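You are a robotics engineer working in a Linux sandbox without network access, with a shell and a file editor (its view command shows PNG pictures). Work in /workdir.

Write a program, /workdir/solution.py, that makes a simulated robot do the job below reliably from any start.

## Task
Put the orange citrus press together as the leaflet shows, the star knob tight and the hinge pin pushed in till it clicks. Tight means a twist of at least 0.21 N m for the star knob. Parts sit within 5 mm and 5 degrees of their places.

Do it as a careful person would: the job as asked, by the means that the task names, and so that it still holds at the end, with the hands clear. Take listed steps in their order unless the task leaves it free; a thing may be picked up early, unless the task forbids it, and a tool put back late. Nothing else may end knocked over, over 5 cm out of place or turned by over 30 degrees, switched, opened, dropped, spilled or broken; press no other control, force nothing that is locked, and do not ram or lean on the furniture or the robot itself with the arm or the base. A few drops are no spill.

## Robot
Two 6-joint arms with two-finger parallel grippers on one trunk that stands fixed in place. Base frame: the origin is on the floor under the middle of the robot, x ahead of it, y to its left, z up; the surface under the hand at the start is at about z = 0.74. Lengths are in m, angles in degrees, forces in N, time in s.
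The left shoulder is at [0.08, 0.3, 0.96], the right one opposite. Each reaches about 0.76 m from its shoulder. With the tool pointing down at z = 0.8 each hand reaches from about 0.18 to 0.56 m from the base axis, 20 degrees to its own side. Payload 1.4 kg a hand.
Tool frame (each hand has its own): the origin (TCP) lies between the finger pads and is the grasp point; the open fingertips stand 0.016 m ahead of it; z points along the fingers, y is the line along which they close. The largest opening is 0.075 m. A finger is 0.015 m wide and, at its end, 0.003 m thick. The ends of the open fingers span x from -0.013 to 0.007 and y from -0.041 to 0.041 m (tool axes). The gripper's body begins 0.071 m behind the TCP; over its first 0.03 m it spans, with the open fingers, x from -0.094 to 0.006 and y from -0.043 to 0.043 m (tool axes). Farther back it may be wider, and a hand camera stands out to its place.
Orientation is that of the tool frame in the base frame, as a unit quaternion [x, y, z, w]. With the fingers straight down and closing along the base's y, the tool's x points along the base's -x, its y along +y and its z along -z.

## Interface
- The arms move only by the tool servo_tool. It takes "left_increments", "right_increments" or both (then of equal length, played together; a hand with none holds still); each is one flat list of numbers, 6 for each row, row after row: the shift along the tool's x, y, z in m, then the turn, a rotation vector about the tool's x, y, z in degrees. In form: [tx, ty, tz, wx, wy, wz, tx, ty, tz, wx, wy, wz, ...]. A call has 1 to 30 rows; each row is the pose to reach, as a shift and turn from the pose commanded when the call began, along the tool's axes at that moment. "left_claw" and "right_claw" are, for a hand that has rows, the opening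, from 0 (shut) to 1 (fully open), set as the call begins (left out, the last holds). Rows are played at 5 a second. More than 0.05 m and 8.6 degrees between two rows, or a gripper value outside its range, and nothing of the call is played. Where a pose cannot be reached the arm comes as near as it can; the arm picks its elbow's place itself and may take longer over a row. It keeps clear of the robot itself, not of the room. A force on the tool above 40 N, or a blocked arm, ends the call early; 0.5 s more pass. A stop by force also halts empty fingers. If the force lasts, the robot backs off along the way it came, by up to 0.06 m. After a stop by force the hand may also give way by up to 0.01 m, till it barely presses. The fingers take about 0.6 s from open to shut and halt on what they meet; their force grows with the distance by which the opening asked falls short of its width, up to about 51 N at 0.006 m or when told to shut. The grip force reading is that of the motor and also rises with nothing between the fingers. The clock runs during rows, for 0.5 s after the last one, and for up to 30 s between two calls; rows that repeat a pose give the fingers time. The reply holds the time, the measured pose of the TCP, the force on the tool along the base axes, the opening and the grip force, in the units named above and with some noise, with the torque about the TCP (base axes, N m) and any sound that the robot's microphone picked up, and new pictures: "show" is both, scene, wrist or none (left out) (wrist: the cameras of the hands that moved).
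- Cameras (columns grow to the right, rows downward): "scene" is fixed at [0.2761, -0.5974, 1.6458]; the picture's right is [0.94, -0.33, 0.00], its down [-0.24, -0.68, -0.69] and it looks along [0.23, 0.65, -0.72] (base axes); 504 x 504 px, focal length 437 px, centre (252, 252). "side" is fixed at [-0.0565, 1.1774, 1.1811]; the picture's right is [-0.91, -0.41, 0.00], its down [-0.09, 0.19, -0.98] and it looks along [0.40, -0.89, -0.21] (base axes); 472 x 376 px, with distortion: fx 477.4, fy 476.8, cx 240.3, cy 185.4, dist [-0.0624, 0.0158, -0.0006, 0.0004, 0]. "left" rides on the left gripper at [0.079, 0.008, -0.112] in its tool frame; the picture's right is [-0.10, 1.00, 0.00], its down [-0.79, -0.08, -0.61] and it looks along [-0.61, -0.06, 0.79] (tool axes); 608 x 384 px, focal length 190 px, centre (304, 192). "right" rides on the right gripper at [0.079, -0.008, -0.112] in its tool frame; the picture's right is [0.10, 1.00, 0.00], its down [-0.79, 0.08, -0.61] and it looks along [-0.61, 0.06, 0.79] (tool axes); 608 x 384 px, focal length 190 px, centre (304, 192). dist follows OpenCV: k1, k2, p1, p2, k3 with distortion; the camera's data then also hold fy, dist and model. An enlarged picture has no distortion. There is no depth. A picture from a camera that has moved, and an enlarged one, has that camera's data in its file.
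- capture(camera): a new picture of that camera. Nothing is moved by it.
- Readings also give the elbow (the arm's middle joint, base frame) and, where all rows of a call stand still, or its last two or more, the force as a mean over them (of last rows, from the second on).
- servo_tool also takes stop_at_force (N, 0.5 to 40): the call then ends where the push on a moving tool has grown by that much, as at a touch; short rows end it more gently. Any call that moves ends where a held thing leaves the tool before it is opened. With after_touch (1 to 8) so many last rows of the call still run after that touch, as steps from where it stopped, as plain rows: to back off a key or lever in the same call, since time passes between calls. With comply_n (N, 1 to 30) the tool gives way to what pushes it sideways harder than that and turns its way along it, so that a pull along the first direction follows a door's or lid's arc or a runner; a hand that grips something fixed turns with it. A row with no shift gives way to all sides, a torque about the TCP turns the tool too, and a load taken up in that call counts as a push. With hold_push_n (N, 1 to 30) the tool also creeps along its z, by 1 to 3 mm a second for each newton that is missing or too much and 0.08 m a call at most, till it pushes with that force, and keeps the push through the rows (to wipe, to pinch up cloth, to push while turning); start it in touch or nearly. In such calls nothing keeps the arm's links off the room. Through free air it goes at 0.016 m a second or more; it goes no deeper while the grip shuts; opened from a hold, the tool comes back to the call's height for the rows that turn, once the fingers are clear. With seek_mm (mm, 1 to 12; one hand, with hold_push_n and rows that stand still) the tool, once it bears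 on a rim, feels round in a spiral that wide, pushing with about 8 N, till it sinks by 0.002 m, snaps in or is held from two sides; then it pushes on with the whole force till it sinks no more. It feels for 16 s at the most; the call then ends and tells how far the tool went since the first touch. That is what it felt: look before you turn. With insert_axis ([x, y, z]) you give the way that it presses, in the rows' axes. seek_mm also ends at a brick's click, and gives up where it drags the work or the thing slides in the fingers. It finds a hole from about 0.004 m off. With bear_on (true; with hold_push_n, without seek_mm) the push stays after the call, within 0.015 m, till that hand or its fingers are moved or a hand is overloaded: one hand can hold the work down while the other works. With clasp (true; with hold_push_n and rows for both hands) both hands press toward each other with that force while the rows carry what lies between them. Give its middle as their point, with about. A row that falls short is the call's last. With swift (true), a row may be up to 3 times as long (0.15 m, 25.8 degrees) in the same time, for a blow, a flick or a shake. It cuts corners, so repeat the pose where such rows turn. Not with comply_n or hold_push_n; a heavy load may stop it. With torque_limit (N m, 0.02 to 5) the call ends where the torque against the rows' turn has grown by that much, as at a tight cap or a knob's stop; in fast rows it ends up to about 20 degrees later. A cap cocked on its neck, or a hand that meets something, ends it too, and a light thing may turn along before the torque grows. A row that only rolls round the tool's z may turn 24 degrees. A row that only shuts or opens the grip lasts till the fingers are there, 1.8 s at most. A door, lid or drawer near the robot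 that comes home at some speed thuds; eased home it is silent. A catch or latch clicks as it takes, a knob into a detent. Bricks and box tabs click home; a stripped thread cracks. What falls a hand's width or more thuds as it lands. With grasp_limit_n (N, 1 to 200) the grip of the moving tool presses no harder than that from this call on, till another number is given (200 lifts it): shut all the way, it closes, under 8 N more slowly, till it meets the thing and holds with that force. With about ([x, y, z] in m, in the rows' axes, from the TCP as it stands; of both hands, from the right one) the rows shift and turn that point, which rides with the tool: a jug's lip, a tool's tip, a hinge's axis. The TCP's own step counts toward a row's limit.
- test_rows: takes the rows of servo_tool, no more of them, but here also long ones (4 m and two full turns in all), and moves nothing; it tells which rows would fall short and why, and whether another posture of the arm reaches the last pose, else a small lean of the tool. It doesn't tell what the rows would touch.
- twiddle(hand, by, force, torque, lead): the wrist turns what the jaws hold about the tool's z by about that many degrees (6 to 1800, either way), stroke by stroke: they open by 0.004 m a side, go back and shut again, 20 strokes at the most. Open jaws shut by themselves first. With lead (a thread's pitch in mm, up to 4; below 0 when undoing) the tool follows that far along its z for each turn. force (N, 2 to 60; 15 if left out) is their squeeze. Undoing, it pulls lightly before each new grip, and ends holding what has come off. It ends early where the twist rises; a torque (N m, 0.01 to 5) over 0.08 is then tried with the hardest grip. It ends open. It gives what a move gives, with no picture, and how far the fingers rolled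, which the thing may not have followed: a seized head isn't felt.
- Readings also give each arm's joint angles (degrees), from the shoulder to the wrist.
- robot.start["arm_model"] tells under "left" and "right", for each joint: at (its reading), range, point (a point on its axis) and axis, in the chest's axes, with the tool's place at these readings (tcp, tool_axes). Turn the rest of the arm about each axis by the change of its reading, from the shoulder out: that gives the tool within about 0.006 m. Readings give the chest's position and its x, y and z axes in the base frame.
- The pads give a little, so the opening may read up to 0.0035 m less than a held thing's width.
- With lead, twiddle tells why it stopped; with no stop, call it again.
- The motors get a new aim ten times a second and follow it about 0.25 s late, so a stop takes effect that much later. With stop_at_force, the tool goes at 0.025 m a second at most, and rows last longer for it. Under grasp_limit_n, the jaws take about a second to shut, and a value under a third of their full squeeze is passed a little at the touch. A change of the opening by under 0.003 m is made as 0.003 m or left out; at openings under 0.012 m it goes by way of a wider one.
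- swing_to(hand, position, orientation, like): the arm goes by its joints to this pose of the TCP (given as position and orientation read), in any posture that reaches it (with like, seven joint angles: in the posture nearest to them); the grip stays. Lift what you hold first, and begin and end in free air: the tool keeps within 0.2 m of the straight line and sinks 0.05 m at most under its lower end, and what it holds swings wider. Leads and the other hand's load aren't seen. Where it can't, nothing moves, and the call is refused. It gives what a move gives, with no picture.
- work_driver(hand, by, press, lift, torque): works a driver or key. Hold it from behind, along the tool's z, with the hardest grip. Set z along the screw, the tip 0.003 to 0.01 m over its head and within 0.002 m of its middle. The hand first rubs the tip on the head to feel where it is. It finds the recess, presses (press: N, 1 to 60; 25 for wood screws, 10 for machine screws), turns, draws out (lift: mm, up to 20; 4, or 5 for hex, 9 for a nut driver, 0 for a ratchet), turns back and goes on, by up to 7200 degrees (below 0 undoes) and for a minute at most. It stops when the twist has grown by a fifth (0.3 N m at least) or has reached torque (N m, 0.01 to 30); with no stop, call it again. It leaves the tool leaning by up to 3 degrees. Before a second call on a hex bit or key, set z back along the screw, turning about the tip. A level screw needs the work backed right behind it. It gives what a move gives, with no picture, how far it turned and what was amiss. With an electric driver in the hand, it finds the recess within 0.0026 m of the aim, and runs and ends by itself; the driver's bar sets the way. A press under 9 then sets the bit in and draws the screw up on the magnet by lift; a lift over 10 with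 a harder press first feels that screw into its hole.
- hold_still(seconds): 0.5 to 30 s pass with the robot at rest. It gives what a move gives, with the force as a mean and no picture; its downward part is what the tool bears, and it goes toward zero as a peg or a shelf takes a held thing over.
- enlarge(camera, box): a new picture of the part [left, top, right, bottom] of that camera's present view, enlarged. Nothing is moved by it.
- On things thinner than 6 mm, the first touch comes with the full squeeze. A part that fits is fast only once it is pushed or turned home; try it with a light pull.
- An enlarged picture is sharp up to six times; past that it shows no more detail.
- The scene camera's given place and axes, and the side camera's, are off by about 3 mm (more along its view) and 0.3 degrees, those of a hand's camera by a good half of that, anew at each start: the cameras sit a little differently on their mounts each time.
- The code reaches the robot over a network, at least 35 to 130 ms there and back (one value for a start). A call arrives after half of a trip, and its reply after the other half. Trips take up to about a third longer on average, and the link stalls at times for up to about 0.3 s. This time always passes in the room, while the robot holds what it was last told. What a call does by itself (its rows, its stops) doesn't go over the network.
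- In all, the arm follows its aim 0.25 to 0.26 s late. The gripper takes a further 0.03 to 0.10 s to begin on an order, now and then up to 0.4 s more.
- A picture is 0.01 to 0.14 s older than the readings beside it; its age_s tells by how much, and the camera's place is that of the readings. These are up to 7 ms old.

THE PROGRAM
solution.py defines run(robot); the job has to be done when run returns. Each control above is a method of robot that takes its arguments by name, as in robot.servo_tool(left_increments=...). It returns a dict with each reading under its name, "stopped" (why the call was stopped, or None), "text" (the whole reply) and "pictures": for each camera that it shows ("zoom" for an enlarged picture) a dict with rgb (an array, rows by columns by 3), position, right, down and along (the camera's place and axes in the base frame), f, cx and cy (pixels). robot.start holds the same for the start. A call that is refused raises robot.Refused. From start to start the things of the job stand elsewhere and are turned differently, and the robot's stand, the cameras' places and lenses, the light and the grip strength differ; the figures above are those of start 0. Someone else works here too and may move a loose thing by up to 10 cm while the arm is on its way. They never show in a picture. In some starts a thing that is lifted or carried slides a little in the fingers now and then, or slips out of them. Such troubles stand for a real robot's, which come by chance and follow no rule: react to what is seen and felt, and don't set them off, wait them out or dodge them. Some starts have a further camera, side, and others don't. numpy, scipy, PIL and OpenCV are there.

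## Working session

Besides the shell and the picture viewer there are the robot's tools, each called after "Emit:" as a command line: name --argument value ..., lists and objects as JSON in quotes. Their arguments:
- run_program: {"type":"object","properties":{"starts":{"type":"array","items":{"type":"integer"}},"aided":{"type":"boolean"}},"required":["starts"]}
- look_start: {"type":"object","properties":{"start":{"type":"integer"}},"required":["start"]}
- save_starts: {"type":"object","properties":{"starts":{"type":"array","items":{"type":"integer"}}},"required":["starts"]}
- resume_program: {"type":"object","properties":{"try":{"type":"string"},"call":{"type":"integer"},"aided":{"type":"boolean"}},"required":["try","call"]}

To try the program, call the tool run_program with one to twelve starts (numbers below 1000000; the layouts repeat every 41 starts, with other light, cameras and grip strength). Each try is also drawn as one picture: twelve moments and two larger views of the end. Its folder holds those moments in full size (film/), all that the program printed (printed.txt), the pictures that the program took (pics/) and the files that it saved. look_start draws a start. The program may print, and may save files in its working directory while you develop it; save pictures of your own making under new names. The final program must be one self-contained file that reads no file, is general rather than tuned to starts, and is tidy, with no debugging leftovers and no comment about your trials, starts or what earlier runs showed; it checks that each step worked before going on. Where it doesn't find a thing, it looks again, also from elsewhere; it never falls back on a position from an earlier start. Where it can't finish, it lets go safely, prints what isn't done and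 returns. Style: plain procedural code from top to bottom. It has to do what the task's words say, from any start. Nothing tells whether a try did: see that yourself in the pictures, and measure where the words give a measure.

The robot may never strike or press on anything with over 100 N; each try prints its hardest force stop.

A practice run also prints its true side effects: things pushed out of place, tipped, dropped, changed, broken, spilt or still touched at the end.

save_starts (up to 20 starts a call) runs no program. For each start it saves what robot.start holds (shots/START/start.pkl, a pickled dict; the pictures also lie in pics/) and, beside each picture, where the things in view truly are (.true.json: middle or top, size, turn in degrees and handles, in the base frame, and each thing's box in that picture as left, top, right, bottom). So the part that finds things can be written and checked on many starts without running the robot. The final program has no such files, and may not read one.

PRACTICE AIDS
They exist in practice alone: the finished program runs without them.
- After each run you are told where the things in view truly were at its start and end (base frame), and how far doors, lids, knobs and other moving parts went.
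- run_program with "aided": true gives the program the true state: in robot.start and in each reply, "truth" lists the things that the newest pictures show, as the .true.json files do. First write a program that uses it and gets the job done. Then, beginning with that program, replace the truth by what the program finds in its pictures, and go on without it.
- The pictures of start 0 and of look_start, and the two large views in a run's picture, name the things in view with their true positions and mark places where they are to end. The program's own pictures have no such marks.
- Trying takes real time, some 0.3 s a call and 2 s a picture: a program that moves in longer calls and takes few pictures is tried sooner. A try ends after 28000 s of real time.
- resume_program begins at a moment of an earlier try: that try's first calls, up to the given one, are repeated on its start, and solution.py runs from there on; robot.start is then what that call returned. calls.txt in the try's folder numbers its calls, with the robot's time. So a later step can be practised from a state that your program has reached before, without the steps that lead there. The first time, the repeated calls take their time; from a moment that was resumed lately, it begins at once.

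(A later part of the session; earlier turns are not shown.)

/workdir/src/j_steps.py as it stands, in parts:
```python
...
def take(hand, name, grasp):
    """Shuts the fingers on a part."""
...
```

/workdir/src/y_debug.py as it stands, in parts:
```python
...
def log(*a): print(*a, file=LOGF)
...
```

```bash
cd /workdir; sed -n 421,806p src/j_steps.py
```

```text
        doubt(hand, FLEX)
        look_at_fit(hand, name)
        log('   tap', 1000 * off_place(name)[0])
        if off_place(name)[0] < LOOSE[name] + 0.002:
            break
    return is_through()


def slide_in(hand, name, turned):
    """Brings a held part through the mouth of its fit into its place.

    The ring arm is never drawn back up the column, since it would jam there and lift the stand."""
    push_on = push_through if name == 'pin' else lower
    for attempt in range(5):
        if through_mouth(hand, name, turned, attempt) and (push_on(hand, name, turned) or name == 'ring'):
            return
        relax(hand)
        glide(hand, moved(where(hand), (MOUTH[name] + 0.004 - off_place(name)[0]) * way_out(name)), 0.2)
        line_up(hand, name, turned, MOUTH[name] + 0.003)
    raise Trouble('the ' + TITLE[name] + ' does not go in')


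def leave(hand, name):
    """Lets go of a part in the press and looks at how it sits."""
    let_go(hand)
    turned = min(SYMMETRY[name], key=lambda turned: gap(place_of(name) @ turned, where(name))[1])
    out = off_place(name)[0] * (name in LOOSE or off_place(name)[0] > 0.005)
    believe(name, inv(where('stand')) @ moved(place_of(name) @ turned, out * way_out(name)), spread(0.001, 1.5), 'stand')
    glide(hand, where(hand) @ stand_off(name))
    for slack in (spread(0.004, 6), spread(0.01, 20)):
        if look_in_press(hand, name, slack) and is_seated(name):
            return
    if not look_in_press(hand, name, spread(0.004, 6)):
        lose(name)


def put_in(hand, name):
    """Puts a held part into the press: the pin as far as it goes easily, the knob till it is tight."""
    if name == 'knob':
        start_thread(hand)
        return screw_down(hand)
    turned = inv(place_of(name)) @ handiest(hand, name, place_of(name), ENTRY[name] * way_out(name))
    bring(hand, name, turned)
    slide_in(hand, name, turned)
    leave(hand, name)


# ---------------------------------------------------------------- the star knob

KNOB_GRASP = shift(0, 0, 0.027) @ turn('y', 180) @ shift(0.003)


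def round_stud(grasp, first, last, out=0.0, lead=0.0):
    """Tool poses that turn clockwise about the stud from one angle to another, sinking by lead a turn."""
    angles = np.linspace(first, last, int(abs(last - first) / 5) + 2)
    return np.array([place_of('knob') @ shift(0, 0, out - lead * (a - first) / 360) @ turn('z', -a) @ grasp for a in angles])


def longest_stroke(hand, grasp, out):
    """The angles between which the wrist can turn about the stud."""
    angles, tools = np.linspace(0, 360, 74), round_stud(grasp, 0, 360, out)
    order = np.argsort(arm_joints(hand, tools)[0][:, 5])
    runs = np.split(order, np.flatnonzero(room(hand, tools)[order] < 5))
    run = max(runs, key=len)[1:]
    if len(run) < 15:
        raise Trouble('the wrist has no room to turn the star knob')
    return angles[run[0]], angles[run[0]] + (angles[run[-1]] - angles[run[0]]) % 360


def holds_fast(hand):
    """Tries with a light pull whether the thread has caught what the hand holds."""
    relax(hand)
    before = where(hand)
    glide(hand, moved(before, 0.009 * UP), 0.06, stop_at_force=9)
    rose = (where(hand) - before)[2, 3]
    log('   rose %.1f' % (1000 * rose))
    return rose < 0.004


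def start_thread(hand):
    """Sets the held knob on its stud and turns it on with a light push."""
    first, last = longest_stroke(hand, inv(world['value']['knob']), LOOSE['knob'])
    turned, pressed = turn('z', -first), LOOSE['knob'] - 0.003
    bring(hand, 'knob', turned)
    for radius in (0.0015, 0.0025, 0.003, 0.002):
        sway_in(hand, 'knob', turned, pressed, radius, 1)
        look_at_fit(hand, 'knob')
        follow(hand, round_stud(inv(world['value']['knob']), first, last, pressed), onward=True, stop_at_force=20)
        look_at_fit(hand, 'knob')
        if holds_fast(hand):
            return
        follow(hand, round_stud(inv(world['value']['knob']), last, first, ENTRY['knob']), 2, swift=True)
        line_up(hand, 'knob', turned, MOUTH['knob'] + 0.003)
    raise Trouble('the star knob does not catch on its thread')


def stud_angle(hand, first):
    """How far the hand is turned about the stud, counted like the angles of a stroke that begins at first."""
    return first + wrap(-yaw_of(inv(place_of('knob')) @ where(hand) @ inv(KNOB_GRASP)) - first - 120) + 120


def tighten(hand, first, last):
    """Turns on in small steps with the hardest grip while the twist rises. Tells whether the knob is tight."""
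    grip(hand, 0)
    twists = []
    for angle in np.arange(stud_angle(hand, first) + 3, last, 3)[:20]:
        reply = servo(hand, [reading_for(hand, round_stud(KNOB_GRASP, angle, angle)[0])] * 2, onward=True)
        twists.append(reply[hand + '_ft_torque'][2])
        log('    tq %.2f' % twists[-1])
        if len(twists) > 1 and min(twists[-2:]) > TIGHT:
            return opening(hand) > 0.025
        if len(twists) > 3 and max(twists[-3:]) < 0.13:
            break
    return False


def look_at_knob(hand):
    """Measures the knob, which has been turned on its stud. Gives how far up it is."""
    guess = PLACE['knob'] @ shift(0, 0, np.clip(off_place('knob')[0] - 0.0006, 0, LOOSE['knob']))
    believe('knob', guess, spread((0.0003, 0.0003, 0.002), (0.5, 0.5, 20)), 'stand')
    if not look_in_press(hand, 'knob', spread(0.003, (10, 10, 0))) or off_place('knob')[2] > 8:
        lose('knob')
    return off_place('knob')[0]


def screw_down(hand):
    """Turns the knob, which has caught on its thread, stroke by stroke until it is tight.

    Far from its seat the strokes are quick, and the grip is so light that it would slip before it did harm."""
    first, last = longest_stroke(hand, KNOB_GRASP, 0)
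    believe('knob', inv(where('stand')) @ where('knob'), spread(0.001, 1), 'stand')
    for _ in range(int(3600 / (last - first))):
        relax(hand)
        grip(hand, 0.06)
        follow(hand, round_stud(KNOB_GRASP, stud_angle(hand, first), first), 3, swift=True)
        far = look_at_knob(hand) > 0.0015
        settle(hand, round_stud(KNOB_GRASP, first, first)[0], 0.0012, 2)
        if grip(hand, 0, 12 if far else 200) < 0.025:
            continue
        stroke = round_stud(KNOB_GRASP, first, last, lead=0.00125)
        if not follow(hand, stroke, 2 if far else 1, onward=True, swift=far, torque_limit=0.2):
            if tighten(hand, first, last):
                relax(hand)
                grip(hand, 0.06)
                if look_at_knob(hand) < 0.002:
                    world['fast'].add('knob')
                    return glide(hand, where(hand) @ stand_off('knob'))
    raise Trouble('the star knob does not screw down')


def return_to_knob():
    """Brings the open hand back round a knob that is on its stud."""
    first, _ = longest_stroke('left', KNOB_GRASP, 0)
    park('right')
    tool = round_stud(KNOB_GRASP, first, first)[0]
    travel('left', tool @ stand_off('knob'), 0.06)
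    look_at_knob('left')
    glide('left', round_stud(KNOB_GRASP, first, first)[0], stop_at_force=12)


# ---------------------------------------------------------------- the hinge pin

LEVER_MIDDLE = shift(0.09)


def across_fork(grasp, span, above):
    """Where the fingers, so far apart, meet the pin's head and the fork.

    The far one ends so far above the pin's axis; the hand is tilted so that the near one reaches down to it."""
    far_end = shift(0.03, 0.0146, 0.0213 + above)
    level = shift(0, 0.0146 - span / 2) @ grasp['T'] @ shift(0, 0, -above)
    return where('head') @ far_end @ turn('x', 5) @ inv(far_end) @ level


def pin_span():
    """From the end of the pin's head to the far side of the fork."""
    return HOME_SPAN + off_place('pin')[0]


def squeeze(hand, grasp, above):
    """Shuts the fingers in steps, keeping the far one where it is, and opens them. Gives how far apart they stayed."""
    for width in (0.064, 0.055, 0):
        span = max(min(width, pin_span()), HOME_SPAN, opening(hand) - 0.01)
        servo(hand, [reading_for(hand, across_fork(grasp, span, above))] * 3, width, onward=True)
        if width and opening(hand) > width + 0.004:
            grip(hand, 0)
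            break
    span = opening(hand)
    grip(hand, 0.075)
    went = pin_span() - np.clip(span + 0.001, HOME_SPAN, pin_span())
    believe('pin', inv(where('stand')) @ moved(where('pin'), -went * way_out('pin')), spread(0.0015, 2), 'stand')
    return span


def choose_squeeze(above):
    """The hand that can best reach across the fork, and how it does so."""
    tree, ways = obstacles('pin'), []
    for hand in HANDS:
        for grasp in [g for turned in (0, 180) for g in pinch((30, 0, 21.3), 55, (0, 10, 20, 30), (16,), ('z', turned))]:
            tools = np.array([across_fork(grasp, pin_span(), height) for height in (above, 0.04)])
            if gaps(hand, tools, 0.075, tree).min() > 0:
                ways.append((min(room(hand, tools).min(), 8) - 4 * grasp['cost'], hand, grasp))
    if not ways or max(way[0] for way in ways) < -3:
        raise Trouble('no hand can reach the hinge pin')
    return max(ways, key=lambda way: way[0])[1:]


def click_pin():
    """Squeezes the pin home between the fingers, so that the push does not tip the stand.

    The far finger has to stay just clear of the hole, where the pin's tip comes out."""
    above = 0.0055
    hand, grasp = choose_squeeze(above)
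    park(other(hand))
    travel(hand, across_fork(grasp, pin_span(), 0.03), 0.075)
    for _ in range(4):
        for height in (above + 0.012, above + 0.009, above):
            if not look_in_press(hand, 'pin', spread((0.005, 0.001, 0.001), 2)):
                lose('pin')
            settle(hand, across_fork(grasp, pin_span(), height), 0.0006, 3)
        world['heard'] = 0
        span = squeeze(hand, grasp, above)
        log('   squeeze', above, span, world['heard'])
        if world['heard']:
            world['fast'].add('pin')
            break
        above += 0.0015 * (0.054 < span < 0.06) - 0.0015 * (span < 0.045)
    glide(hand, across_fork(grasp, pin_span(), 0.05))
    look_in_press(hand, 'pin', spread((0.005, 0.001, 0.001), 2))
    if 'pin' not in world['fast']:
        raise Trouble('the hinge pin does not click')


def straighten_lever():
    """The lever has play in the fork, so the pin may have pushed it askew. The jaws set it straight with a light grip."""
    grasps = [grasp for grasp in grasps_of('lever') if grasp['fits']]
    costs = np.array([hold_costs(hand, 'lever', place_of('lever')[None], grasps, obstacles('lever'), least_gap=-0.002)[0][0]
                      for hand in HANDS])
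    hand, grasp = HANDS[costs.argmin() // len(grasps)], grasps[costs.argmin() % len(grasps)]
    if np.isinf(costs.min()):
        raise Trouble('no hand can reach the lever')
    park(other(hand))
    travel(hand, place_of('lever') @ grasp['T'] @ stand_off('lever'), 0.04)
    for _ in range(4):
        believe('lever', inv(where('stand')) @ place_of('lever'), spread(0.0005, (1.5, 1.5, 2.5)), 'stand')
        if not look_in_press(hand, 'lever', spread(0.001, 3)):
            raise Trouble('the lever is not to be seen in the fork')
        straight = blend(place_of('lever'), where('stand') @ PLACE['lever'], 0.5)
        log('   skew', yaw_of(inv(straight) @ where('lever')), 1000 * (inv(straight) @ where('lever') @ LEVER_MIDDLE)[:3, 3])
        if abs((inv(straight) @ where('lever') @ LEVER_MIDDLE)[1, 3]) < 0.002:
            return world['fast'].add('lever')
        glide(hand, straight @ grasp['T'] @ shift(0, 0, -0.004), stop_at_force=12)
        settle(hand, straight @ grasp['T'], 0.0006)
        grip(hand, 0, 8)
        grip(hand, 0.04)
        glide(hand, straight @ grasp['T'] @ stand_off('lever'))
    raise Trouble('the lever does not stay straight')


# ---------------------------------------------------------------- carrying

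def withdraw(hand):
    """Lifts what the hand holds clear: out of its fit if it is in it, else a little way up. Lets go if it sticks."""
    name, start = held_by(hand), where(hand)
    relax(hand)
    out, aside, _ = off_place(name) if known(MATE[name]) and known('stand') else (1, 1, 0)
    if aside < 0.015 and -0.01 < out < ENTRY[name]:
        glide(hand, moved(where(hand), (ENTRY[name] + 0.006 - out) * way_out(name)), 0.2)
    else:
        rise(hand, LIFT)
    if gap(world['aim'][hand], world['reading'][hand])[0] > 0.01 and world['reply'][hand + '_wrist_force'][2] < -12:
        glide(hand, start, 0.2)
        let_go(hand)
        glide(hand, where(hand) @ stand_off(name))
        lose(name)


def carry(name, keep_clear=None):
    """Takes a part and fits it, or brings it to a spot from which it can be fitted, or clears the way for that."""
    way = choose_carry(name, keep_clear)
    hand, name = way['hand'], way['name']
    take(hand, name, way['grasp'])
    if name == 'ring' and in_fit(name):
        lower(hand, name, np.eye(4))
        return leave(hand, name)
    withdraw(hand)
    check_held(hand, photograph(hand, corners(name), 0.02), name)
    if way['spot'] is not None:
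        put_down(hand, name, way['spot'], way['release'] if name == 'knob' else None)
    elif can_fit(hand, name):
        put_in(hand, name)
    else:
        put_aside(hand, name)


def can_fit(hand, name):
    return np.isfinite(holding_costs(hand, name, place_of(name)[None], ENTRY[name] * way_out(name))[0])


# ---------------------------------------------------------------- the job

def is_done(name):
    return name in world['fast'] or (name not in LOOSE and is_seated(name))


def recover():
    """After trouble: gets the hands clear, and finds out what they still hold and what lies under them."""
    for hand in HANDS:
        name = held_by(hand)
        if name and (opening(hand) < 0.0005 or name == 'stand'):
            forget(name)
        elif name and (is_through() if name == 'pin' else in_fit(name)):
            leave(hand, name)
        if held_by(hand):
            withdraw(hand)
            if not find_in_hand(hand, name):
                give_up_holding(hand)
        elif not is_parked(hand):
            grip(hand, max(opening(hand), 0.02) + 0.02 * (name == 'stand'))
            rise(hand, 0.05)
            look_below(hand)


def next_step():
    """Does the next thing that is to be done, leaving alone what lies under later parts. Tells whether there was one."""
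    last = max(k for k, name in enumerate(PARTS) if in_press(name))
    left = PARTS[last + (last == 0 or is_done(PARTS[last])):]
    name = left[0] if left else 'stand'
    holder = next((hand for hand in HANDS if held_by(hand)), None)
    if 'lever' in world['fast']:
        return False
    if set(missing()) & {'board', 'stand', name}:
        survey(name)
    elif not left:
        straighten_lever()
    elif holder and held_by(holder) == name and world['troubles'] % 2 and can_fit(holder, name):
        put_in(holder, name)
    elif holder:
        put_aside(holder, held_by(holder))
    elif name == 'ring' and not stand_is_handy() and world['drags'] < 5:
        move_stand()
    elif name == 'pin' and is_seated(name):
        click_pin()
    elif name == 'knob' and is_seated(name):
        return_to_knob()
        screw_down('left')
    else:
        carry(name)
    return True


def let_go_safely(hand):
    """Puts down what the hand still holds, and takes it out of the way."""
    for step in (lambda: put_aside(hand, held_by(hand)), lambda: give_up_holding(hand), lambda: let_go(hand)):
        try:
            if held_by(hand):
                step()
        except (Trouble, world['robot'].Refused):
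            pass
    try:
        park(hand)
    except (Trouble, world['robot'].Refused):
        rise(hand, 0.08)


def run(robot):
    begin(robot)
    for hand in HANDS:
        rise(hand, 1.01 - where(hand)[2, 3])
    troubles = []
    for _ in range(60):
        try:
            if world['troubled']:
                world['troubled'] = False
                recover()
            if len(troubles) > 15 or troubles[-5:] == 5 * (troubles[-1:] or ['']) or not next_step():
                break
        except (Trouble, robot.Refused) as trouble:
            log('TROUBLE', trouble)
            troubles.append(str(trouble))
            world.update(troubled=True, troubles=len(troubles))
    for hand in HANDS:
        let_go_safely(hand)
    undone = [TITLE[name] for name in PARTS[1:] if not is_done(name)]
    if undone or 'lever' not in world['fast']:
        print('Not done: ' + ', '.join(undone or ['setting the lever straight']) + '.', *troubles[-1:])
```

```bash
cd /workdir; ./lg.sh 031_start51 0 160 q | cut -c1-200 | grep -v -E "measure|fit " | head -120; cat lg.sh; ls runs/031_start51 | head
```

```text
#2 s r n4 off [0.1 -0.6 -0.1] 0.2 F[-2 -3 -2] w75.0
next_step() #2
survey(ring) #2
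#3 s l n22 off [-0.1 -1.3 2.6] 0.5 F[-1 3 2] w75.0
#4 s r n23 off [1. -0.5 2. ] 0.1 F[-1 -3 1] w75.0
find(scene . board . 0.3) #5
m2 #7 s board NO sc0.20 ev6 su1 co0.70 len1484
m3 #8 s board NO sc0.25 ev14 su0 co0.75 len1470
m4 #9 s board NO sc0.17 ev2 su1 co0.56 len1454
m5 #10 s board NO sc0.15 ev-1 su0 co0.82 len1543
m6 #11 s board NO sc0.28 ev19 su1 co0.85 len1475
m7 #12 s board NO sc0.04 ev-16 su0 co0.58 len1139
m1 #6 board sc0.45 ev44 err [-1.4 -8.7 0.4]
find(scene . stand . 0.3) #13
m9 #14 s stand NO sc0.19 ev6 su0 co0.75 len1101
m10 #14 s stand NO sc0.20 ev7 su1 co0.70 len1228
m8 #14 stand sc0.60 ev68 err [-1. -6.2 0. ]
find(scene . ring . 0.3) #14
m11 #15 ring sc0.79 ev95 err [-1. -5.4 -0.7]
find(scene . lever . 0.3) #17
m17 #19 s lever NO sc0.27 ev16 su2 co0.70 len653
m19 #19 s lever NO sc0.25 ev11 su3 co0.75 len669
m16 #18 lever sc0.57 ev54 err [0.1 -6.7 -0.5]
cpu 3.3s
find(scene . head . 0.3) #19
m21 #20 s head NO sc0.27 ev1 su8 co0.83 len295
m20 #20 head sc0.70 ev41 err [-1. -6. -0.2]
find(scene . funnel . 0.3) #20
m24 #21 s funnel NO sc0.17 ev2 su2 co0.99 len668
m25 #21 s funnel NO sc0.06 ev-14 su1 co0.93 len700
m27 #22 s funnel NO sc0.04 ev-18 su1 co0.99 len888
m28 #23 s funnel NO sc0.04 ev-17 su1 co0.97 len999
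m29 #21 s funnel NO sc0.07 ev-13 su1 co0.95 len758
m23 #21 funnel sc0.45 ev45 err [-0.4 -6.8 -0.7]
find(scene . cone . 0.3) #23
m30 #24 cone sc0.68 ev80 err [-0.8 -5.8 0.8]
find(scene . pin . 0.3) #24
m31 #25 pin sc0.58 ev16 off -1.4 70.9 0.4
find(scene . knob . 0.3) #25
m33 #26 s knob NO sc0.30 ev2 su1 co0.97 len100
m39 #26 s knob NO sc0.26 ev2 su1 co0.95 len100
m44 #26 s knob NO sc0.51 ev3 su6 co0.91 len100
m45 #26 s knob NO sc0.71 ev1 su13 co0.95 len101
m48 #26 s knob NO sc0.41 ev-2 su9 co1.00 len104
m49 #26 s knob NO sc0.60 ev1 su10 co0.97 len99
m50 #26 s knob NO sc0.40 ev-1 su7 co0.97 len100
m51 #26 s knob NO sc0.73 ev4 su11 co0.95 len103
m32 #26 knob sc0.82 ev16 err [-1.4 -10.7 4.7]
next_step() #26
move_stand() #26
take(left stand lean30 w20) #26
#27 s l n14 w=40 off [-0.5 -2.6 1.2] 0.7 F[-4 -3 -2] w39.9
#28 s l n14 on w=40 off [-1.8 -0.8 0.6] 0.6 F[-6 0 -2] w39.9
m52 #29 stand sc0.50 ev47 err [1.1 -6.8 0.1]
m55 #31 stand~ sc0.48 ev43 err [2.2 -4.3 0.2]
#32 s l n5 16 off [-1.2 -0.2 -1.7] 0.8 F[5 0 1] w39.9
#34 s l n3 on w=0 200 off [-0.9 -1.1 -0.3] 0.7 F[4 0 0] w19.9
#35 s l n1 on off [-0.6 -1.1 -3.1] 0.6 F[-2 1 -8] w19.9
m56 #36 stand sc0.53 ev56 err [1.9 -5.3 1.3]
drag [0.4 0.7 1.3] [-0. -0.1 -0.1] grip [0.1 0.3 0.1]
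#37 s l n2 on off [4.1 7.5 -2.1] 2.1 F[11 5 -4] w19.9
m58 #38 stand sc0.52 ev55 err [0.1 -7.3 1.1]
drag [-7.3 -11.1 3.1] [-1.4 0.3 0. ] grip [-0. -0.6 0.2]
#39 s l n3 on off [8.4 19.3 1.7] 5.7 F[7 9 -2] w19.9
m60 #40 stand sc0.52 ev55 err [0.1 -8. 0.6]
drag [-18.6 -20.8 6.9] [-3.2 2.5 -0.7] grip [0. -0.6 0.3]
#41 s l n2 on off [8.5 26.6 1.4] 8.1 F[1 9 -8] w19.9
m62 #42 stand sc0.53 ev56 err [0.2 -8.3 0.1]
drag [-16.3 -20.3 8.5] [-3.4 3.3 0. ] grip [0.2 1.1 0.2]
#43 s l n1 on off [6.9 31.5 1.3] 9.9 F[1 10 -7] w19.9
m64 #44 stand sc0.57 ev60 err [0.3 -8.9 0.5]
drag [-16.1 -19.3 8.8] [-3. 3.8 -0.2] grip [0.3 2.9 0.1]
#45 s l n1 on off [6.6 35. -0.1] 10.8 F[0 10 -7] w19.9
m67 #46 stand~ sc0.58 ev65 err [-0. -9. 0.1]
drag [-16.2 -18.6 8.4] [-2.8 3.5 -0.8] grip [0.4 5. -0.4]
#47 s l n6 on off [2.3 5.1 -0.5] 1.7 F[-4 3 -5] w19.9
m69 #48 stand~ sc0.56 ev62 err [0.8 -5.5 1.1]
drag [-2.1 -4.7 1.2] [-0.3 -0.6 0.8] grip [-0.2 3.1 0.2]
#49 s l n1 on off [1.5 1.7 -0. ] 0.4 F[9 1 1] w19.9
m70 #50 stand sc0.55 ev60 err [0.7 -4.8 0.4]
drag [-0.9 -1.2 0.4] [-0.1 -0.4 0. ] grip [-0.2 2.3 0.2]
#51 s l n3 on w=40 200 off [1.7 1.6 -0.9] 0.3 F[2 1 1] w39.9
#52 s l n5 off [-0.8 -3.6 2.9] 1.0 F[-5 0 -1] w39.9
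m72 #53 stand sc0.51 ev50 err [1.7 -2.6 0. ]
next_step() #53
move_stand() #53
take(left stand lean20 w20) #53
#54 s l n3 w=40 off [-1.1 0.6 -0.2] 0.5 F[0 0 1] w39.9
m74 #55 stand sc0.55 ev59 err [2.3 -2.8 0. ]
#56 s l n5 16 off [-0.7 -0.7 -1.6] 0.8 F[5 0 0] w39.9
#59 s l n3 on w=0 200 off [1. -1. -0.8] 0.2 F[-4 0 0] w19.9
#60 s l n1 on off [0.3 -1. -3.3] 0.3 F[-8 0 -8] w19.9
m76 #61 stand sc0.62 ev70 err [2.8 -3.1 0.7]
drag [1.1 -0.3 0.7] [-0. -0.2 -0.4] grip [-0.2 0.1 -0.1]
#62 s l n2 on off [5.5 7.2 -3.1] 2.2 F[11 5 -1] w19.9
m78 #63 stand sc0.58 ev63 err [1.1 -5.9 0.7]
drag [-8.8 -8. 1.8] [-1. 0. -0.6] grip [-0.3 -1.5 -0.1]
#64 s l n3 on off [8.8 17.5 -0. ] 5.3 F[9 9 -2] w19.9
m80 #65 stand sc0.60 ev67 err [0.6 -6.6 -0.4]
drag [-18.9 -14.1 5.8] [-2.3 2.6 -0.5] grip [-0.3 -1.8 -0.1]
#66 s l n1 on off [9.3 24.4 -1.6] 7.3 F[6 10 -6] w19.9
m82 #67 stand sc0.59 ev65 err [0.1 -7.1 0.6]
drag [-17.1 -13.7 6.8] [-2.2 2.8 -0.1] grip [-0.2 -1.3 -0.2]
#68 s l n1 on off [7.5 27.5 -1.8] 8.4 F[0 8 -10] w19.9
m84 #69 stand sc0.61 ev68 err [0.7 -7. 0.4]
drag [-16.1 -12.9 7.7] [-2.1 3.4 -0. ] grip [-0.1 0.3 -0.2]
#70 s l n1 on off [5.7 29.3 -1.5] 9.1 F[-3 9 -10] w19.9
m86 #71 stand sc0.62 ev68 err [0.4 -7.9 0.3]
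drag [-15.5 -12.1 7.5] [-1.9 3.5 0.1] grip [-0. 2.4 -0.2]
#72 s l n5 on off [2.3 4.3 -0.9] 1.6 F[-6 1 -7] w19.9
m88 #73 stand sc0.61 ev67 err [1.5 -4.7 -1. ]
drag [-3.2 -3.2 0. ] [-0.6 -0.5 0.6] grip [-0.2 0.6 -0.1]
#74 s l n1 on off [1.1 1.1 -0.9] 0.4 F[4 2 -1] w19.9
m90 #75 stand sc0.60 ev67 err [1.9 -3.8 -0.4]
drag [-0.9 -1.1 -0.4] [-0.2 -0.3 -0. ] grip [-0.3 0.1 -0. ]
#76 s l n3 on w=40 200 off [1.1 1.9 -1.6] 0.4 F[0 0 -1] w39.9
#77 s l n5 off [-0.1 -2.3 3. ] 0.8 F[-6 0 -3] w39.9
m92 #78 stand sc0.51 ev54 err [1.3 -1.6 0. ]
next_step() #78
move_stand() #78
#!/bin/bash
# lg.sh RUN FROM TO : compact log between calls
python3 - "$@" <<'P'
import sys,re
run,a,b=sys.argv[1],int(sys.argv[2]),int(sys.argv[3]); c=0; L=open(f'/workdir/runs/{run}/log.txt').read().split('\n'); fits={}; sm=0
for l in L:
    m=re.search(r'#(\d+)',l)
    if m: c=int(m[1])
    if not a<=c<=b: continue
    l=re.sub(r' +',' ',l).replace('[ ','[').replace('stopped in row','STOP').strip()
    if re.match(r'm\d+ ',l):
        fits[l.split()[0]]=l
        if ' NO ' in l: print(' '.join(l.split()[:10]))
        continue
    if l.startswith('learn'):
        f=fits.get(l.split()[1],'').split(' d[')[0].split(); l=' '.join(f[:2]+f[3:4]+f[5:7]+l.split()[2:])
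        if len(sys.argv)>4: l=re.sub(r'err \[.*\] ','',l)
    if re.match(r'#\d+ s . n[12] off',l) and len(sys.argv)>4: continue
    print(l[:130])
P
calls.txt
film
film.png
fits.pkl
log.txt
pics
printed.txt
solution.py
steps.pkl
v005.jpg
```

```bash
cd /workdir; ./lg.sh 031_start51 78 160 q | cut -c1-200 | grep -E "drag|take|next|F\[" | head -70; head -c 1500 runs/031_start51/printed.txt
```

```text
next_step() #78
take(left stand lean20 w20) #78
#79 s l n1 w=40 off [0.1 -1. 0.5] 0.3 F[-2 0 -1] w39.9
#81 s l n5 16 off [-1.7 -0.9 -2. ] 0.7 F[4 0 2] w39.9
#83 s l n3 on w=0 200 off [1.4 -0.6 0.6] 0.2 F[-2 0 0] w19.9
#84 s l n1 on off [1. 0.3 -2.1] 0.4 F[-7 0 -7] w19.9
drag [1.7 -0.7 -0.1] [-0. -0.4 0.2] grip [-0. -0.2 0.1]
#86 s l n2 on off [6.1 7.6 -3.3] 1.8 F[0 6 -5] w19.9
drag [-8. -2.6 -0.2] [-0.4 -0.4 -0.1] grip [-0.2 -2.2 0. ]
#88 s l n3 on off [4.2 4.6 -0.4] 1.4 F[9 4 0] w19.7
drag [-17.5 -2.5 1.7] [-0.4 1.8 -2.5] grip [-0.8 -0.5 -1.9]
#90 s l n2 on off [5.9 11.6 -2.9] 3.3 F[1 7 -6] w19.7
drag [-17.6 -5.8 0.4] [-0.6 0. -0. ] grip [-1.3 -2.3 -2.6]
#92 s l n2 on off [7.4 18.2 -0.3] 5.4 F[2 11 -3] w19.7
drag [-16.2 -6.3 3.2] [-1. 2.1 0.6] grip [-1.4 -2.6 -2.5]
#94 s l n1 on off [8.7 21.6 -1.6] 6.5 F[6 10 -5] w19.7
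drag [-15.3 -5.8 4.4] [-1.1 2.3 0.3] grip [-1.3 -2.4 -2.6]
#96 s l n4 on off [0.5 3.9 -1.5] 1.5 F[-7 3 -8] w19.9
drag [-3.7 -3.3 -1.1] [-0.5 -0.2 1.2] grip [-1.4 -3.5 -2.3]
#98 s l n1 on off [0.8 0.6 -1.3] 0.5 F[3 1 -3] w19.9
drag [-1.4 -0.8 -1.1] [-0.4 -0.2 0.3] grip [-1.4 -3.6 -2.2]
#100 s l n3 on w=40 200 off [0.7 0.8 -1.8] 0.5 F[1 -1 0] w39.9
#101 s l n7 off [0.6 -0.2 2.8] 1.0 F[-5 -1 -1] w39.9
next_step() #102
take(left stand lean10 w20) #102
#103 s l n4 w=40 off [-0.6 -1.3 0.2] 0.2 F[-5 -1 -1] w39.9
#105 s l n5 16 off [-1.9 0.3 -1.6] 0.9 F[3 0 1] w39.9
#108 s l n3 on w=0 200 off [0.4 -0.4 0.3] 0.6 F[3 0 1] w19.9
#109 s l n1 on off [0.5 0.5 -2.6] 0.5 F[7 0 -4] w19.9
drag [0.8 -0.5 0.5] [0.1 -0.3 -0.1] grip [-0.1 -0.7 -0.2]
#111 s l n2 on off [3.4 7.6 -4.1] 2.3 F[6 6 -6] w19.9
drag [-7.9 -2.1 0.6] [-0.3 0.2 -0.5] grip [-0.2 -2.4 -0.1]
#113 s l n3 on off [3.6 14.6 -2.1] 4.1 F[5 9 -3] w19.9
drag [-14. -4.8 2.7] [-0.7 1.9 -0. ] grip [-0.3 -2.8 -0. ]
#115 s l n3 on off [2.5 21.4 -2.2] 6.4 F[4 11 -1] w19.9
drag [-19.9 -3.7 4.3] [-0.5 3.3 0.4] grip [-0.3 -2.7 -0.1]
#117 s l n1 on off [1.9 26.6 -5. ] 8.2 F[1 8 -5] w19.9
drag [-19.2 -3.9 4.7] [-0.7 3.1 0.5] grip [-0.4 -2.6 -0.1]
#119 s l n1 on off [1.5 29.4 -6.1] 9.4 F[-3 9 -10] w19.9
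drag [-18.3 -4.2 5.4] [-0.7 3.3 0.4] grip [-0.3 -2. -0.1]
#121 s l n1 on off [0.8 31.1 -6.3] 10.2 F[-2 8 -8] w19.9
drag [-18.4 -3.7 5.7] [-0.6 3.4 0.4] grip [-0.3 -1. -0.2]
#123 s l n5 on off [-0.2 3.2 -0.7] 1.9 F[1 -1 2] w19.9
drag [-5. -0.6 -1. ] [-0.1 0.4 0.4] grip [-0.4 -2.5 -0.1]
#125 s l n1 on off [-0.4 -0.2 -0.3] 0.6 F[0 -1 -2] w19.9
drag [-2.2 -0.7 -0.7] [-0.1 0.6 0.2] grip [-0.4 -2.5 -0.2]
#127 s l n3 on w=40 200 off [-0.3 -0.5 -0.3] 0.6 F[0 -1 -1] w39.9
#128 s l n5 off [1.3 1.2 0.3] 0.9 F[-2 -2 -1] w39.9
next_step() #129
take(left stand lean0 w20) #129
#130 s l n14 w=40 off [36.1 14.2 3. ] 9.5 F[4 4 3] w39.3
#131 s l n14 on w=40 off [-0.5 -1.2 -0. ] 0.3 F[1 0 0] w39.9
#133 s l n5 16 off [-0. -0.5 1.2] 0.4 F[-4 0 -1] w39.9
#135 s l n3 on w=0 200 off [-0.8 -0.9 -0.3] 0.3 F[-2 -1 0] w19.9
#136 s l n1 on off [-0.2 -0.2 -3. ] 0.4 F[3 -1 -5] w19.9
drag [-1.6 0.1 -0.1] [0.1 0.2 0.3] grip [0. -0.2 0.1]
#138 s l n3 on off [-2.1 1.2 -3.7] 1.7 F[-1 5 -6] w19.9
drag [-1.6 -6.7 1. ] [-0.8 0. -2. ] grip [0.2 -0.1 -0.1]
#140 s l n3 on off [-11.5 1.3 -3.6] 3.2 F[1 3 -7] w19.9
drag [-2.4 -16.5 2.1] [-2.2 0. 0. ] grip [0.2 0.3 -0.2]
#142 s l n1 on off [-17.8 1.6 -4.6] 4.7 F[-7 3 -13] w19.9
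drag [-2.4 -15.6 2.3] [-2.2 0.2 0. ] grip [0.2 0.2 -0.2]
#144 s l n3 on off [-25. 2. -3.] 6.7 F[-6 4 -8] w19.9
drag [-5.9 -19.5 3.1] [-2.7 0.5 -1.4] grip [0.1 0.7 -0.3]
#146 s l n1 on off [-30.7 1.4 -4. ] 8.1 F[-11 4 -11] w19.9
drag [-5.1 -19.7 3.9] [-2.8 0.5 -0.8] grip [0.1 0.8 -0.3]
#148 s l n1 on off [-35.6 0.3 -3.6] 9.2 F[-3 4 -6] w19.9
drag [-4.7 -19.2 4. ] [-2.5 0.5 -0.6] grip [0.1 0.9 -0.3]
#150 s l n1 on off [-38.4 -0.2 -4.7] 9.9 F[-9 4 -13] w19.9
drag [-5.7 -18.1 4.4] [-2.5 0.7 -0.5] grip [-0. 0.7 -0.3]
Not done: hinge pin. no hand can take the hinge pin and bring it on
```

View /workdir/runs/031_start51/film.png

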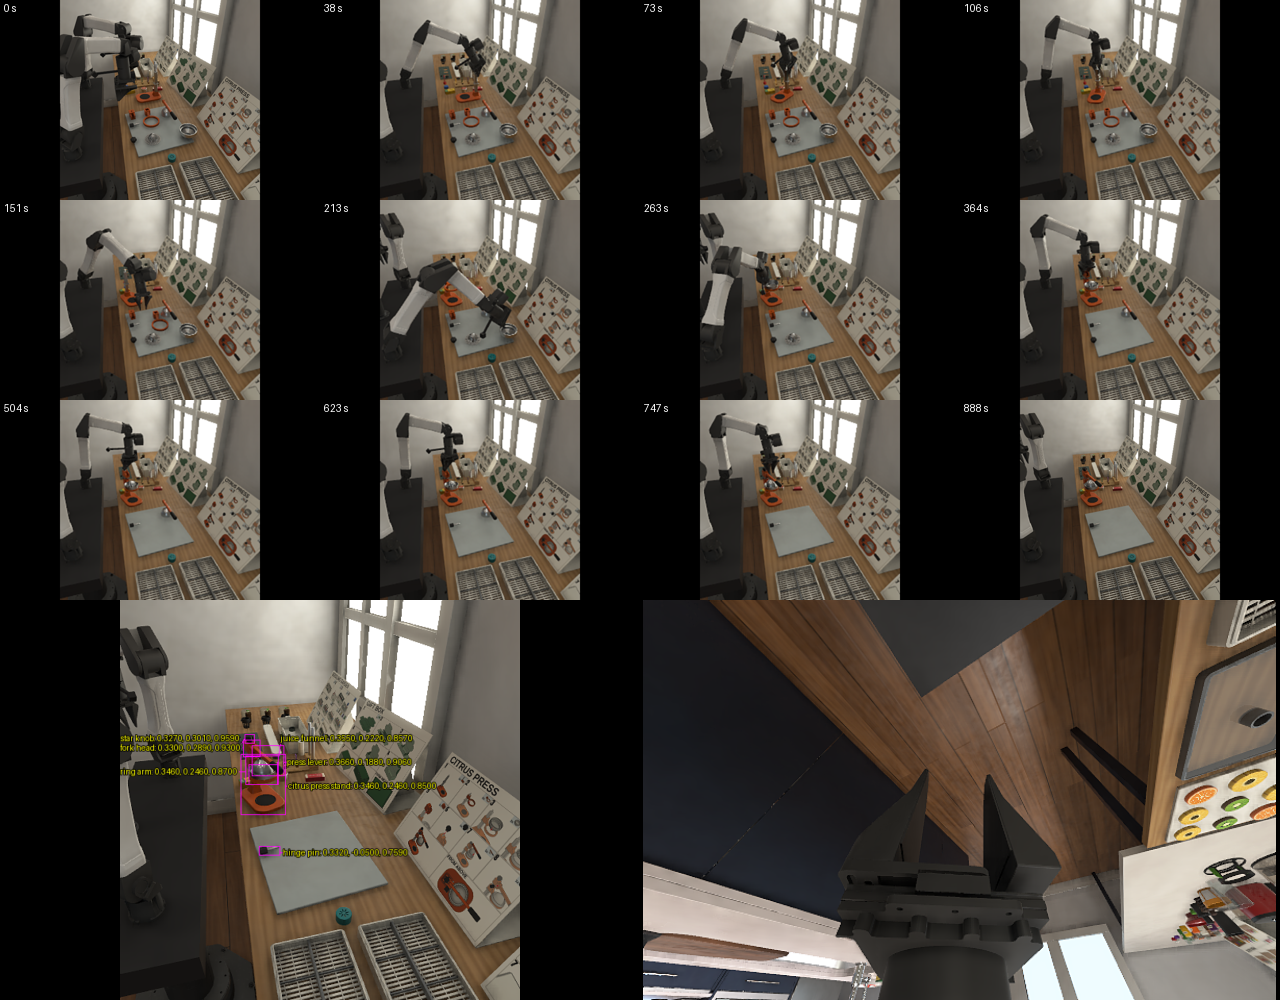

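```bash
cd /workdir; cat > an7.py <<'E'
import sys,re,glob
for run in sorted(sys.argv[1:]):
    L=open(run+'/log.txt').read().split('\n'); out=[]; prev=''
    for l in L:
        l=re.sub(r' +',' ',l).replace('[ ','[')
        if 'take(' in l and 'stand' in l: out.append('|')
        if 'F[' in l: prev=l
        if l.strip().startswith('drag'):
            v=[float(x) for x in re.findall(r'-?\d+\.?\d*',l)[:6]]
            F=re.search(r'F\[(.*?)\]',prev)[1].split(); o=re.search(r'off \[(.*?)\]',prev)[1].split()
            out.append('%d/%d/%s'%((v[0]**2+v[1]**2)**.5,(v[3]**2+v[4]**2)**.5,F[2].lstrip('-') if F[2][0]=='-' else '+'))
    print(run[5:],' '.join(out))
E
python3 an7.py runs/031_* runs/026_*; cat src/i_move.py
```

```text
026_start41 | 2/0/7 8/0/8 22/3/5 20/3/8 16/3/10 14/2/8 20/3/5 10/1/14 5/0/15 11/1/4 14/2/7 13/2/8 10/3/10 5/2/13 3/1/+ 0/1/+ | 0/0/3 8/1/9 18/2/10 17/2/10 17/2/11 16/2/10 4/0/+ 0/0/+ | 1/0/9 7/0/3 5/0/11 3/0/14 2/0/12 3/0/13 6/0/14 1/0/14 1/0/+ 0/0/5
026_start44 | 0/0/12 15/2/6 31/4/9 8/0/12 3/0/14 1/0/14 3/0/12 2/0/+ 0/0/+
026_start45 | 1/0/9 17/1/5 14/1/10 3/0/11 2/0/12 1/0/10 1/0/12 2/0/12 1/0/12 0/0/15 1/0/11 0/0/+ 0/0/+
026_start47 | 1/0/7 7/0/3 7/1/9 6/1/9 5/1/12 3/1/12 1/0/13 8/1/6 8/1/13 8/1/12 9/1/13 3/0/+ 0/0/1 | 0/0/7 6/0/4 3/0/9 6/0/11 2/0/12 2/0/12 3/0/13 3/0/12 4/0/13 1/0/11 1/0/14 2/0/1 0/0/4
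026_start50 
026_start54 | 1/1/6 11/1/8 24/2/6 22/3/9 1/0/16 14/2/9 6/0/16 10/1/3 4/0/15 2/0/17 4/1/2 1/1/6
026_start56 | 2/0/9 3/0/9 1/0/11 3/0/9 3/0/11 5/0/11 6/0/14 18/2/9 17/2/12 8/1/16 14/2/6 24/3/5 2/0/17 6/0/14 2/0/+ 0/0/+
026_start58 | 1/0/9 9/0/8 14/1/6 19/3/5 18/2/8 3/1/13 6/0/11 9/1/11 10/1/14 12/1/16 5/0/16 3/0/+ 0/0/+ | 2/0/14 3/0/11 3/0/5 3/0/14 1/0/12 1/0/8 3/0/12 1/0/14 1/0/14 2/0/15 2/0/+ 1/0/+
026_start59 | 0/0/5 6/0/3 4/0/7 1/0/7 1/0/6 1/0/9 2/0/6 3/0/7 4/1/10 18/2/7 16/2/9 9/1/12 2/0/18 1/0/+ 0/0/+
026_start60 | 1/0/9 11/0/9 22/3/10 9/0/17 4/0/10 15/2/8 3/0/15 0/0/4 0/0/4
026_start61 | 1/0/10 7/0/4 4/0/6 7/0/8 6/0/12 3/0/16 2/0/15 2/0/11 2/0/9 4/0/19 2/0/+ 1/0/+
026_start64 | 2/0/11 2/0/5 3/0/7 6/0/11 3/0/13 0/0/14 1/0/19 1/0/8 2/0/9 1/0/18 1/0/+ 0/0/2
031_start105 | 1/0/11 4/0/5 4/0/11 6/0/12 3/0/15 2/0/11 0/0/12 1/0/11 1/0/13 1/0/15 1/0/+ 0/0/+
031_start106 | 1/0/7 7/1/4 0/0/17 3/0/8 4/0/13 2/0/12 0/0/+ 0/0/+ | 0/0/12 1/0/8 3/0/13 0/0/6 1/0/16 1/0/12 0/0/15 1/0/15 1/0/+ 0/0/+
031_start112 | 3/0/5 0/0/7 4/0/12 6/0/10 5/0/9 4/0/14 5/0/12 3/0/15 5/0/13 5/0/11 2/0/+ 0/0/2
031_start118 | 0/0/6 15/1/6 19/2/13 5/0/16 13/2/9 5/0/13 5/0/10 3/0/16 2/0/19 2/0/4 0/0/3
031_start42 | 0/0/12 11/0/6 20/2/9 1/0/14 10/1/11 2/0/13 2/0/+ 0/0/+
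031_start49 | 2/0/6 13/0/7 13/1/12 1/0/13 1/0/14 1/0/14 0/0/+ 0/0/+
031_start51 | 0/0/8 13/1/4 27/4/2 26/4/8 25/4/7 24/4/7 5/0/5 1/0/+ | 1/0/8 11/1/1 23/3/2 21/3/6 20/3/10 19/3/10 4/0/7 1/0/1 | 1/0/7 8/0/5 17/1/+ 18/0/6 17/2/3 16/2/5 4/0/8 1/0/3 | 0/0/4 8/0/6 14/2/3 20/3/1 19/3/5 18/3/10 18/3/8 5/0/+ 2/0/2 | 1/0/5 6/0/6 16/2/7 15/2/13 20/2/8 20/2/11 19/2/6 18/2/13 4/0/+ 0/0/+
031_start52 | 0/0/7 4/0/1 6/0/8 2/0/14 3/0/6 3/0/7 4/0/10 6/0/13 16/2/6 16/2/8 19/2/8 2/1/13 3/0/+ 1/0/+
031_start53 | 2/0/12 1/0/6 3/0/8 4/0/13 2/0/10 3/0/12 3/0/11 4/0/12 3/0/11 3/0/11 2/0/+ 0/0/+
031_start63 | 0/0/8 8/0/3 12/1/10 13/2/10 11/2/8 9/2/12 8/2/9 15/3/9 17/3/9 17/3/10 17/3/11 16/3/12 5/1/+ 2/1/+ | 2/0/4 3/0/7 10/1/6 8/1/10 5/0/14 2/0/11 1/0/15 0/0/13 0/0/13 1/0/+ 0/0/+
031_start72 | 1/0/11 10/0/7 15/1/14 13/1/12 0/0/8 0/0/14 2/0/14 2/0/+ 0/0/+
031_start80 | 0/0/8 4/0/6 1/0/10 2/0/8 3/0/13 0/1/8 2/1/13 6/1/6 4/1/15 6/1/9 4/1/20 0/1/+ 0/1/1 | | 2/0/+ 2/0/3 1/0/7 2/0/10 3/0/10 2/0/11 1/0/11 2/0/14 1/0/14 2/0/16 2/0/+ 0/0/2


# ---------------------------------------------------------------- moving

PARKED = {'left': np.array([125.0, -10, 110, 75, 0, 0]), 'right': np.array([-125.0, -10, 110, 75, 0, 0])}


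def servo(hand, readings, width=None, onward=False, **options):
    """One call: the hand goes through these readings, counted from where it reads now.

    With onward they count from where it was last sent instead, so that a push or a load is not made up for."""
    steps = inv(world['aim' if onward else 'reading'][hand]) @ np.array(readings)
    options[hand + '_increments'] = [float(v) for D in steps for v in (*D[:3, 3], *rotvec(D))]
    if width is not None:
        options[hand + '_claw'] = float(np.clip(width / 0.075, 0, 1))
    reply = note(world['robot'].servo_tool(**options))
    world['aim'][hand] = world['reading'][hand] if reply['stopped'] else readings[-1]
    world['heard'] += any(sound in reply.get('heard', '') for sound in ('click', 'snap'))
    return reply


def follow(hand, path, pace=1.0, width=None, onward=False, **options):
    """Goes through a list of true poses, easing in and out. At pace 1 a row is 35 mm or 7 degrees at most.

    Tells whether it got to the end without a stop."""
    path = [world['aim' if onward else 'reading'][hand]] + [reading_for(hand, T) for T in path]
    along = np.cumsum([0] + [max(np.array(gap(A, B)) / (0.035, 7)) / pace + 1e-9 for A, B in zip(path, path[1:])])
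    count = int(np.ceil(along[-1] + min(2, along[-1])))
    marks = np.cumsum(np.minimum(1, np.minimum(np.arange(1, count + 1), np.arange(count, 0, -1)) / 2.5))
    marks = np.interp(marks / marks[-1] * along[-1], along, np.arange(len(path)))
    rows = [blend(path[k], path[k + 1], s - k) for s in marks for k in [min(int(s), len(path) - 2)]]
    for k, some in enumerate(np.array_split(rows, int(max(len(rows) / 30.01, along[-1] * pace / 25)) + 1)):
        if servo(hand, some, width, onward or k > 0, **options)['stopped']:
            return False
    return True


def glide(hand, T, pace=0.4, width=None, **options):
    return follow(hand, [blend(where(hand), T, s) for s in (0.25, 0.5, 0.75, 1)], pace, width, **options)


def settle(hand, T, within=0.0008, times=4):
    """Corrects the hand's pose, since the soft joints come to rest a little off."""
    for _ in range(times):
        distance, angle = gap(where(hand), T)
        if distance < within and angle < 800 * within:
            break
        glide(hand, blend(where(hand), T, 1 if distance > 0.003 else 0.75), 0.3)


def relax(hand):
    """Sends the hand to where it is, so that it stops pushing."""
    follow(hand, [where(hand)], 0.2, onward=True)


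def grip(hand, width, force=200):
    for _ in range(2):
        servo(hand, [world['aim'][hand]] * 3, width, onward=True, grasp_limit_n=force)
        if width == 0 or abs(opening(hand) - width) < 0.004:
            break
    return opening(hand)


def load_of(hand):
    name = held_by(hand)
    return None if name is None else apply(world['value'][name], MESH[name]['shell'])


def find_path(hand, goal, width):
    """Tool poses to the goal, straight in the joints or by way of higher postures, that keep clear of everything."""
    tree, load = obstacles(), load_of(hand)
    start, end = arm_joints(hand, np.array([where(hand), goal]))[0]
    at_ends = gaps(hand, np.array([where(hand), goal]), width, tree, load, passing=True) - 0.002
    dice = np.random.default_rng(0)
    ways = [[start, end]]
    for size in np.repeat(np.geomspace(4, 45, 12), 30):
        vias = []
        for s in ([dice.uniform(0, 1)], [dice.uniform(0, 0.25), dice.uniform(0.75, 1)])[dice.integers(2)]:
            q = start + s * (end - start) + size * dice.normal(size=6) * (0.4, 0.3, 0.3, 0.5, 0.3, 0.3)
            q += size * dice.uniform(0, 1) * np.array([0, -1, 0, 1, 0, 0])
            vias.append(np.clip(q, JOINT_LOW + (4, 40, 20, 4, 4, 4), JOINT_HIGH - (4, 4, 25, 4, 4, 4)))
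        ways.append([start, *vias, end])
    best, best_lack = None, np.inf
    for way in ways:
        q = np.vstack([np.linspace(a, b, int(np.abs((b - a) * (1, 1, 1, 0.6, 0.6, 0.5)).max() / 2) + 2)[1:]
                       for a, b in zip(way, way[1:])])
        tools = np.array([arm_pose(hand, x) for x in q])
        went = np.cumsum(np.linalg.norm(np.diff(tools[:, :3, 3], axis=0, prepend=where(hand)[None, :3, 3]), axis=1))
        wanted = np.minimum(0.02, np.minimum(at_ends[0] + 0.15 * went, at_ends[1] + 0.15 * (went[-1] - went)))
        for some in (slice(None, None, 5), slice(None)):
            lack = (wanted[some] - gaps(hand, tools[some], width, tree, load, passing=True)).max()
            if lack >= best_lack:
                break
        else:
            best, best_lack = tools, lack
            if lack <= 0:
                break
    return best if best_lack < 0.008 else None


def travel(hand, goal, width=None, short_by=0.0):
    """Brings the hand through free air to a pose, or on the way there as near to it as short_by."""
    path = find_path(hand, goal, max(opening(hand), width or 0))
    if path is None:
        raise Trouble('there is no clear way for the ' + hand + ' arm')
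    path = path[np.minimum.accumulate(np.linalg.norm((path - goal)[:, :3, 3], axis=1)) >= short_by]
    if len(path) and not follow(hand, path, 0.8 if held_by(hand) else 1.0, width):
        raise Trouble('the ' + hand + ' arm was stopped on its way')


def rise(hand, by):
    """Goes up by that much, or as far as the arm reaches."""
    poses = moved([where(hand)] * 9, np.linspace(0, by, 9)[:, None] * UP)
    spare = room(hand, poses)
    glide(hand, poses[np.cumprod(spare > min(spare[0], 1.0) - 1).sum() - 1])


def is_parked(hand):
    return abs(world['joints'][hand][0] - PARKED[hand][0]) < 10


def park(hand):
    """Swings an idle arm out of the other's way and out of the scene camera's view."""
    if not is_parked(hand):
        travel(hand, arm_pose(hand, PARKED[hand]))


def other(hand):
    return HANDS[1 - HANDS.index(hand)]
```

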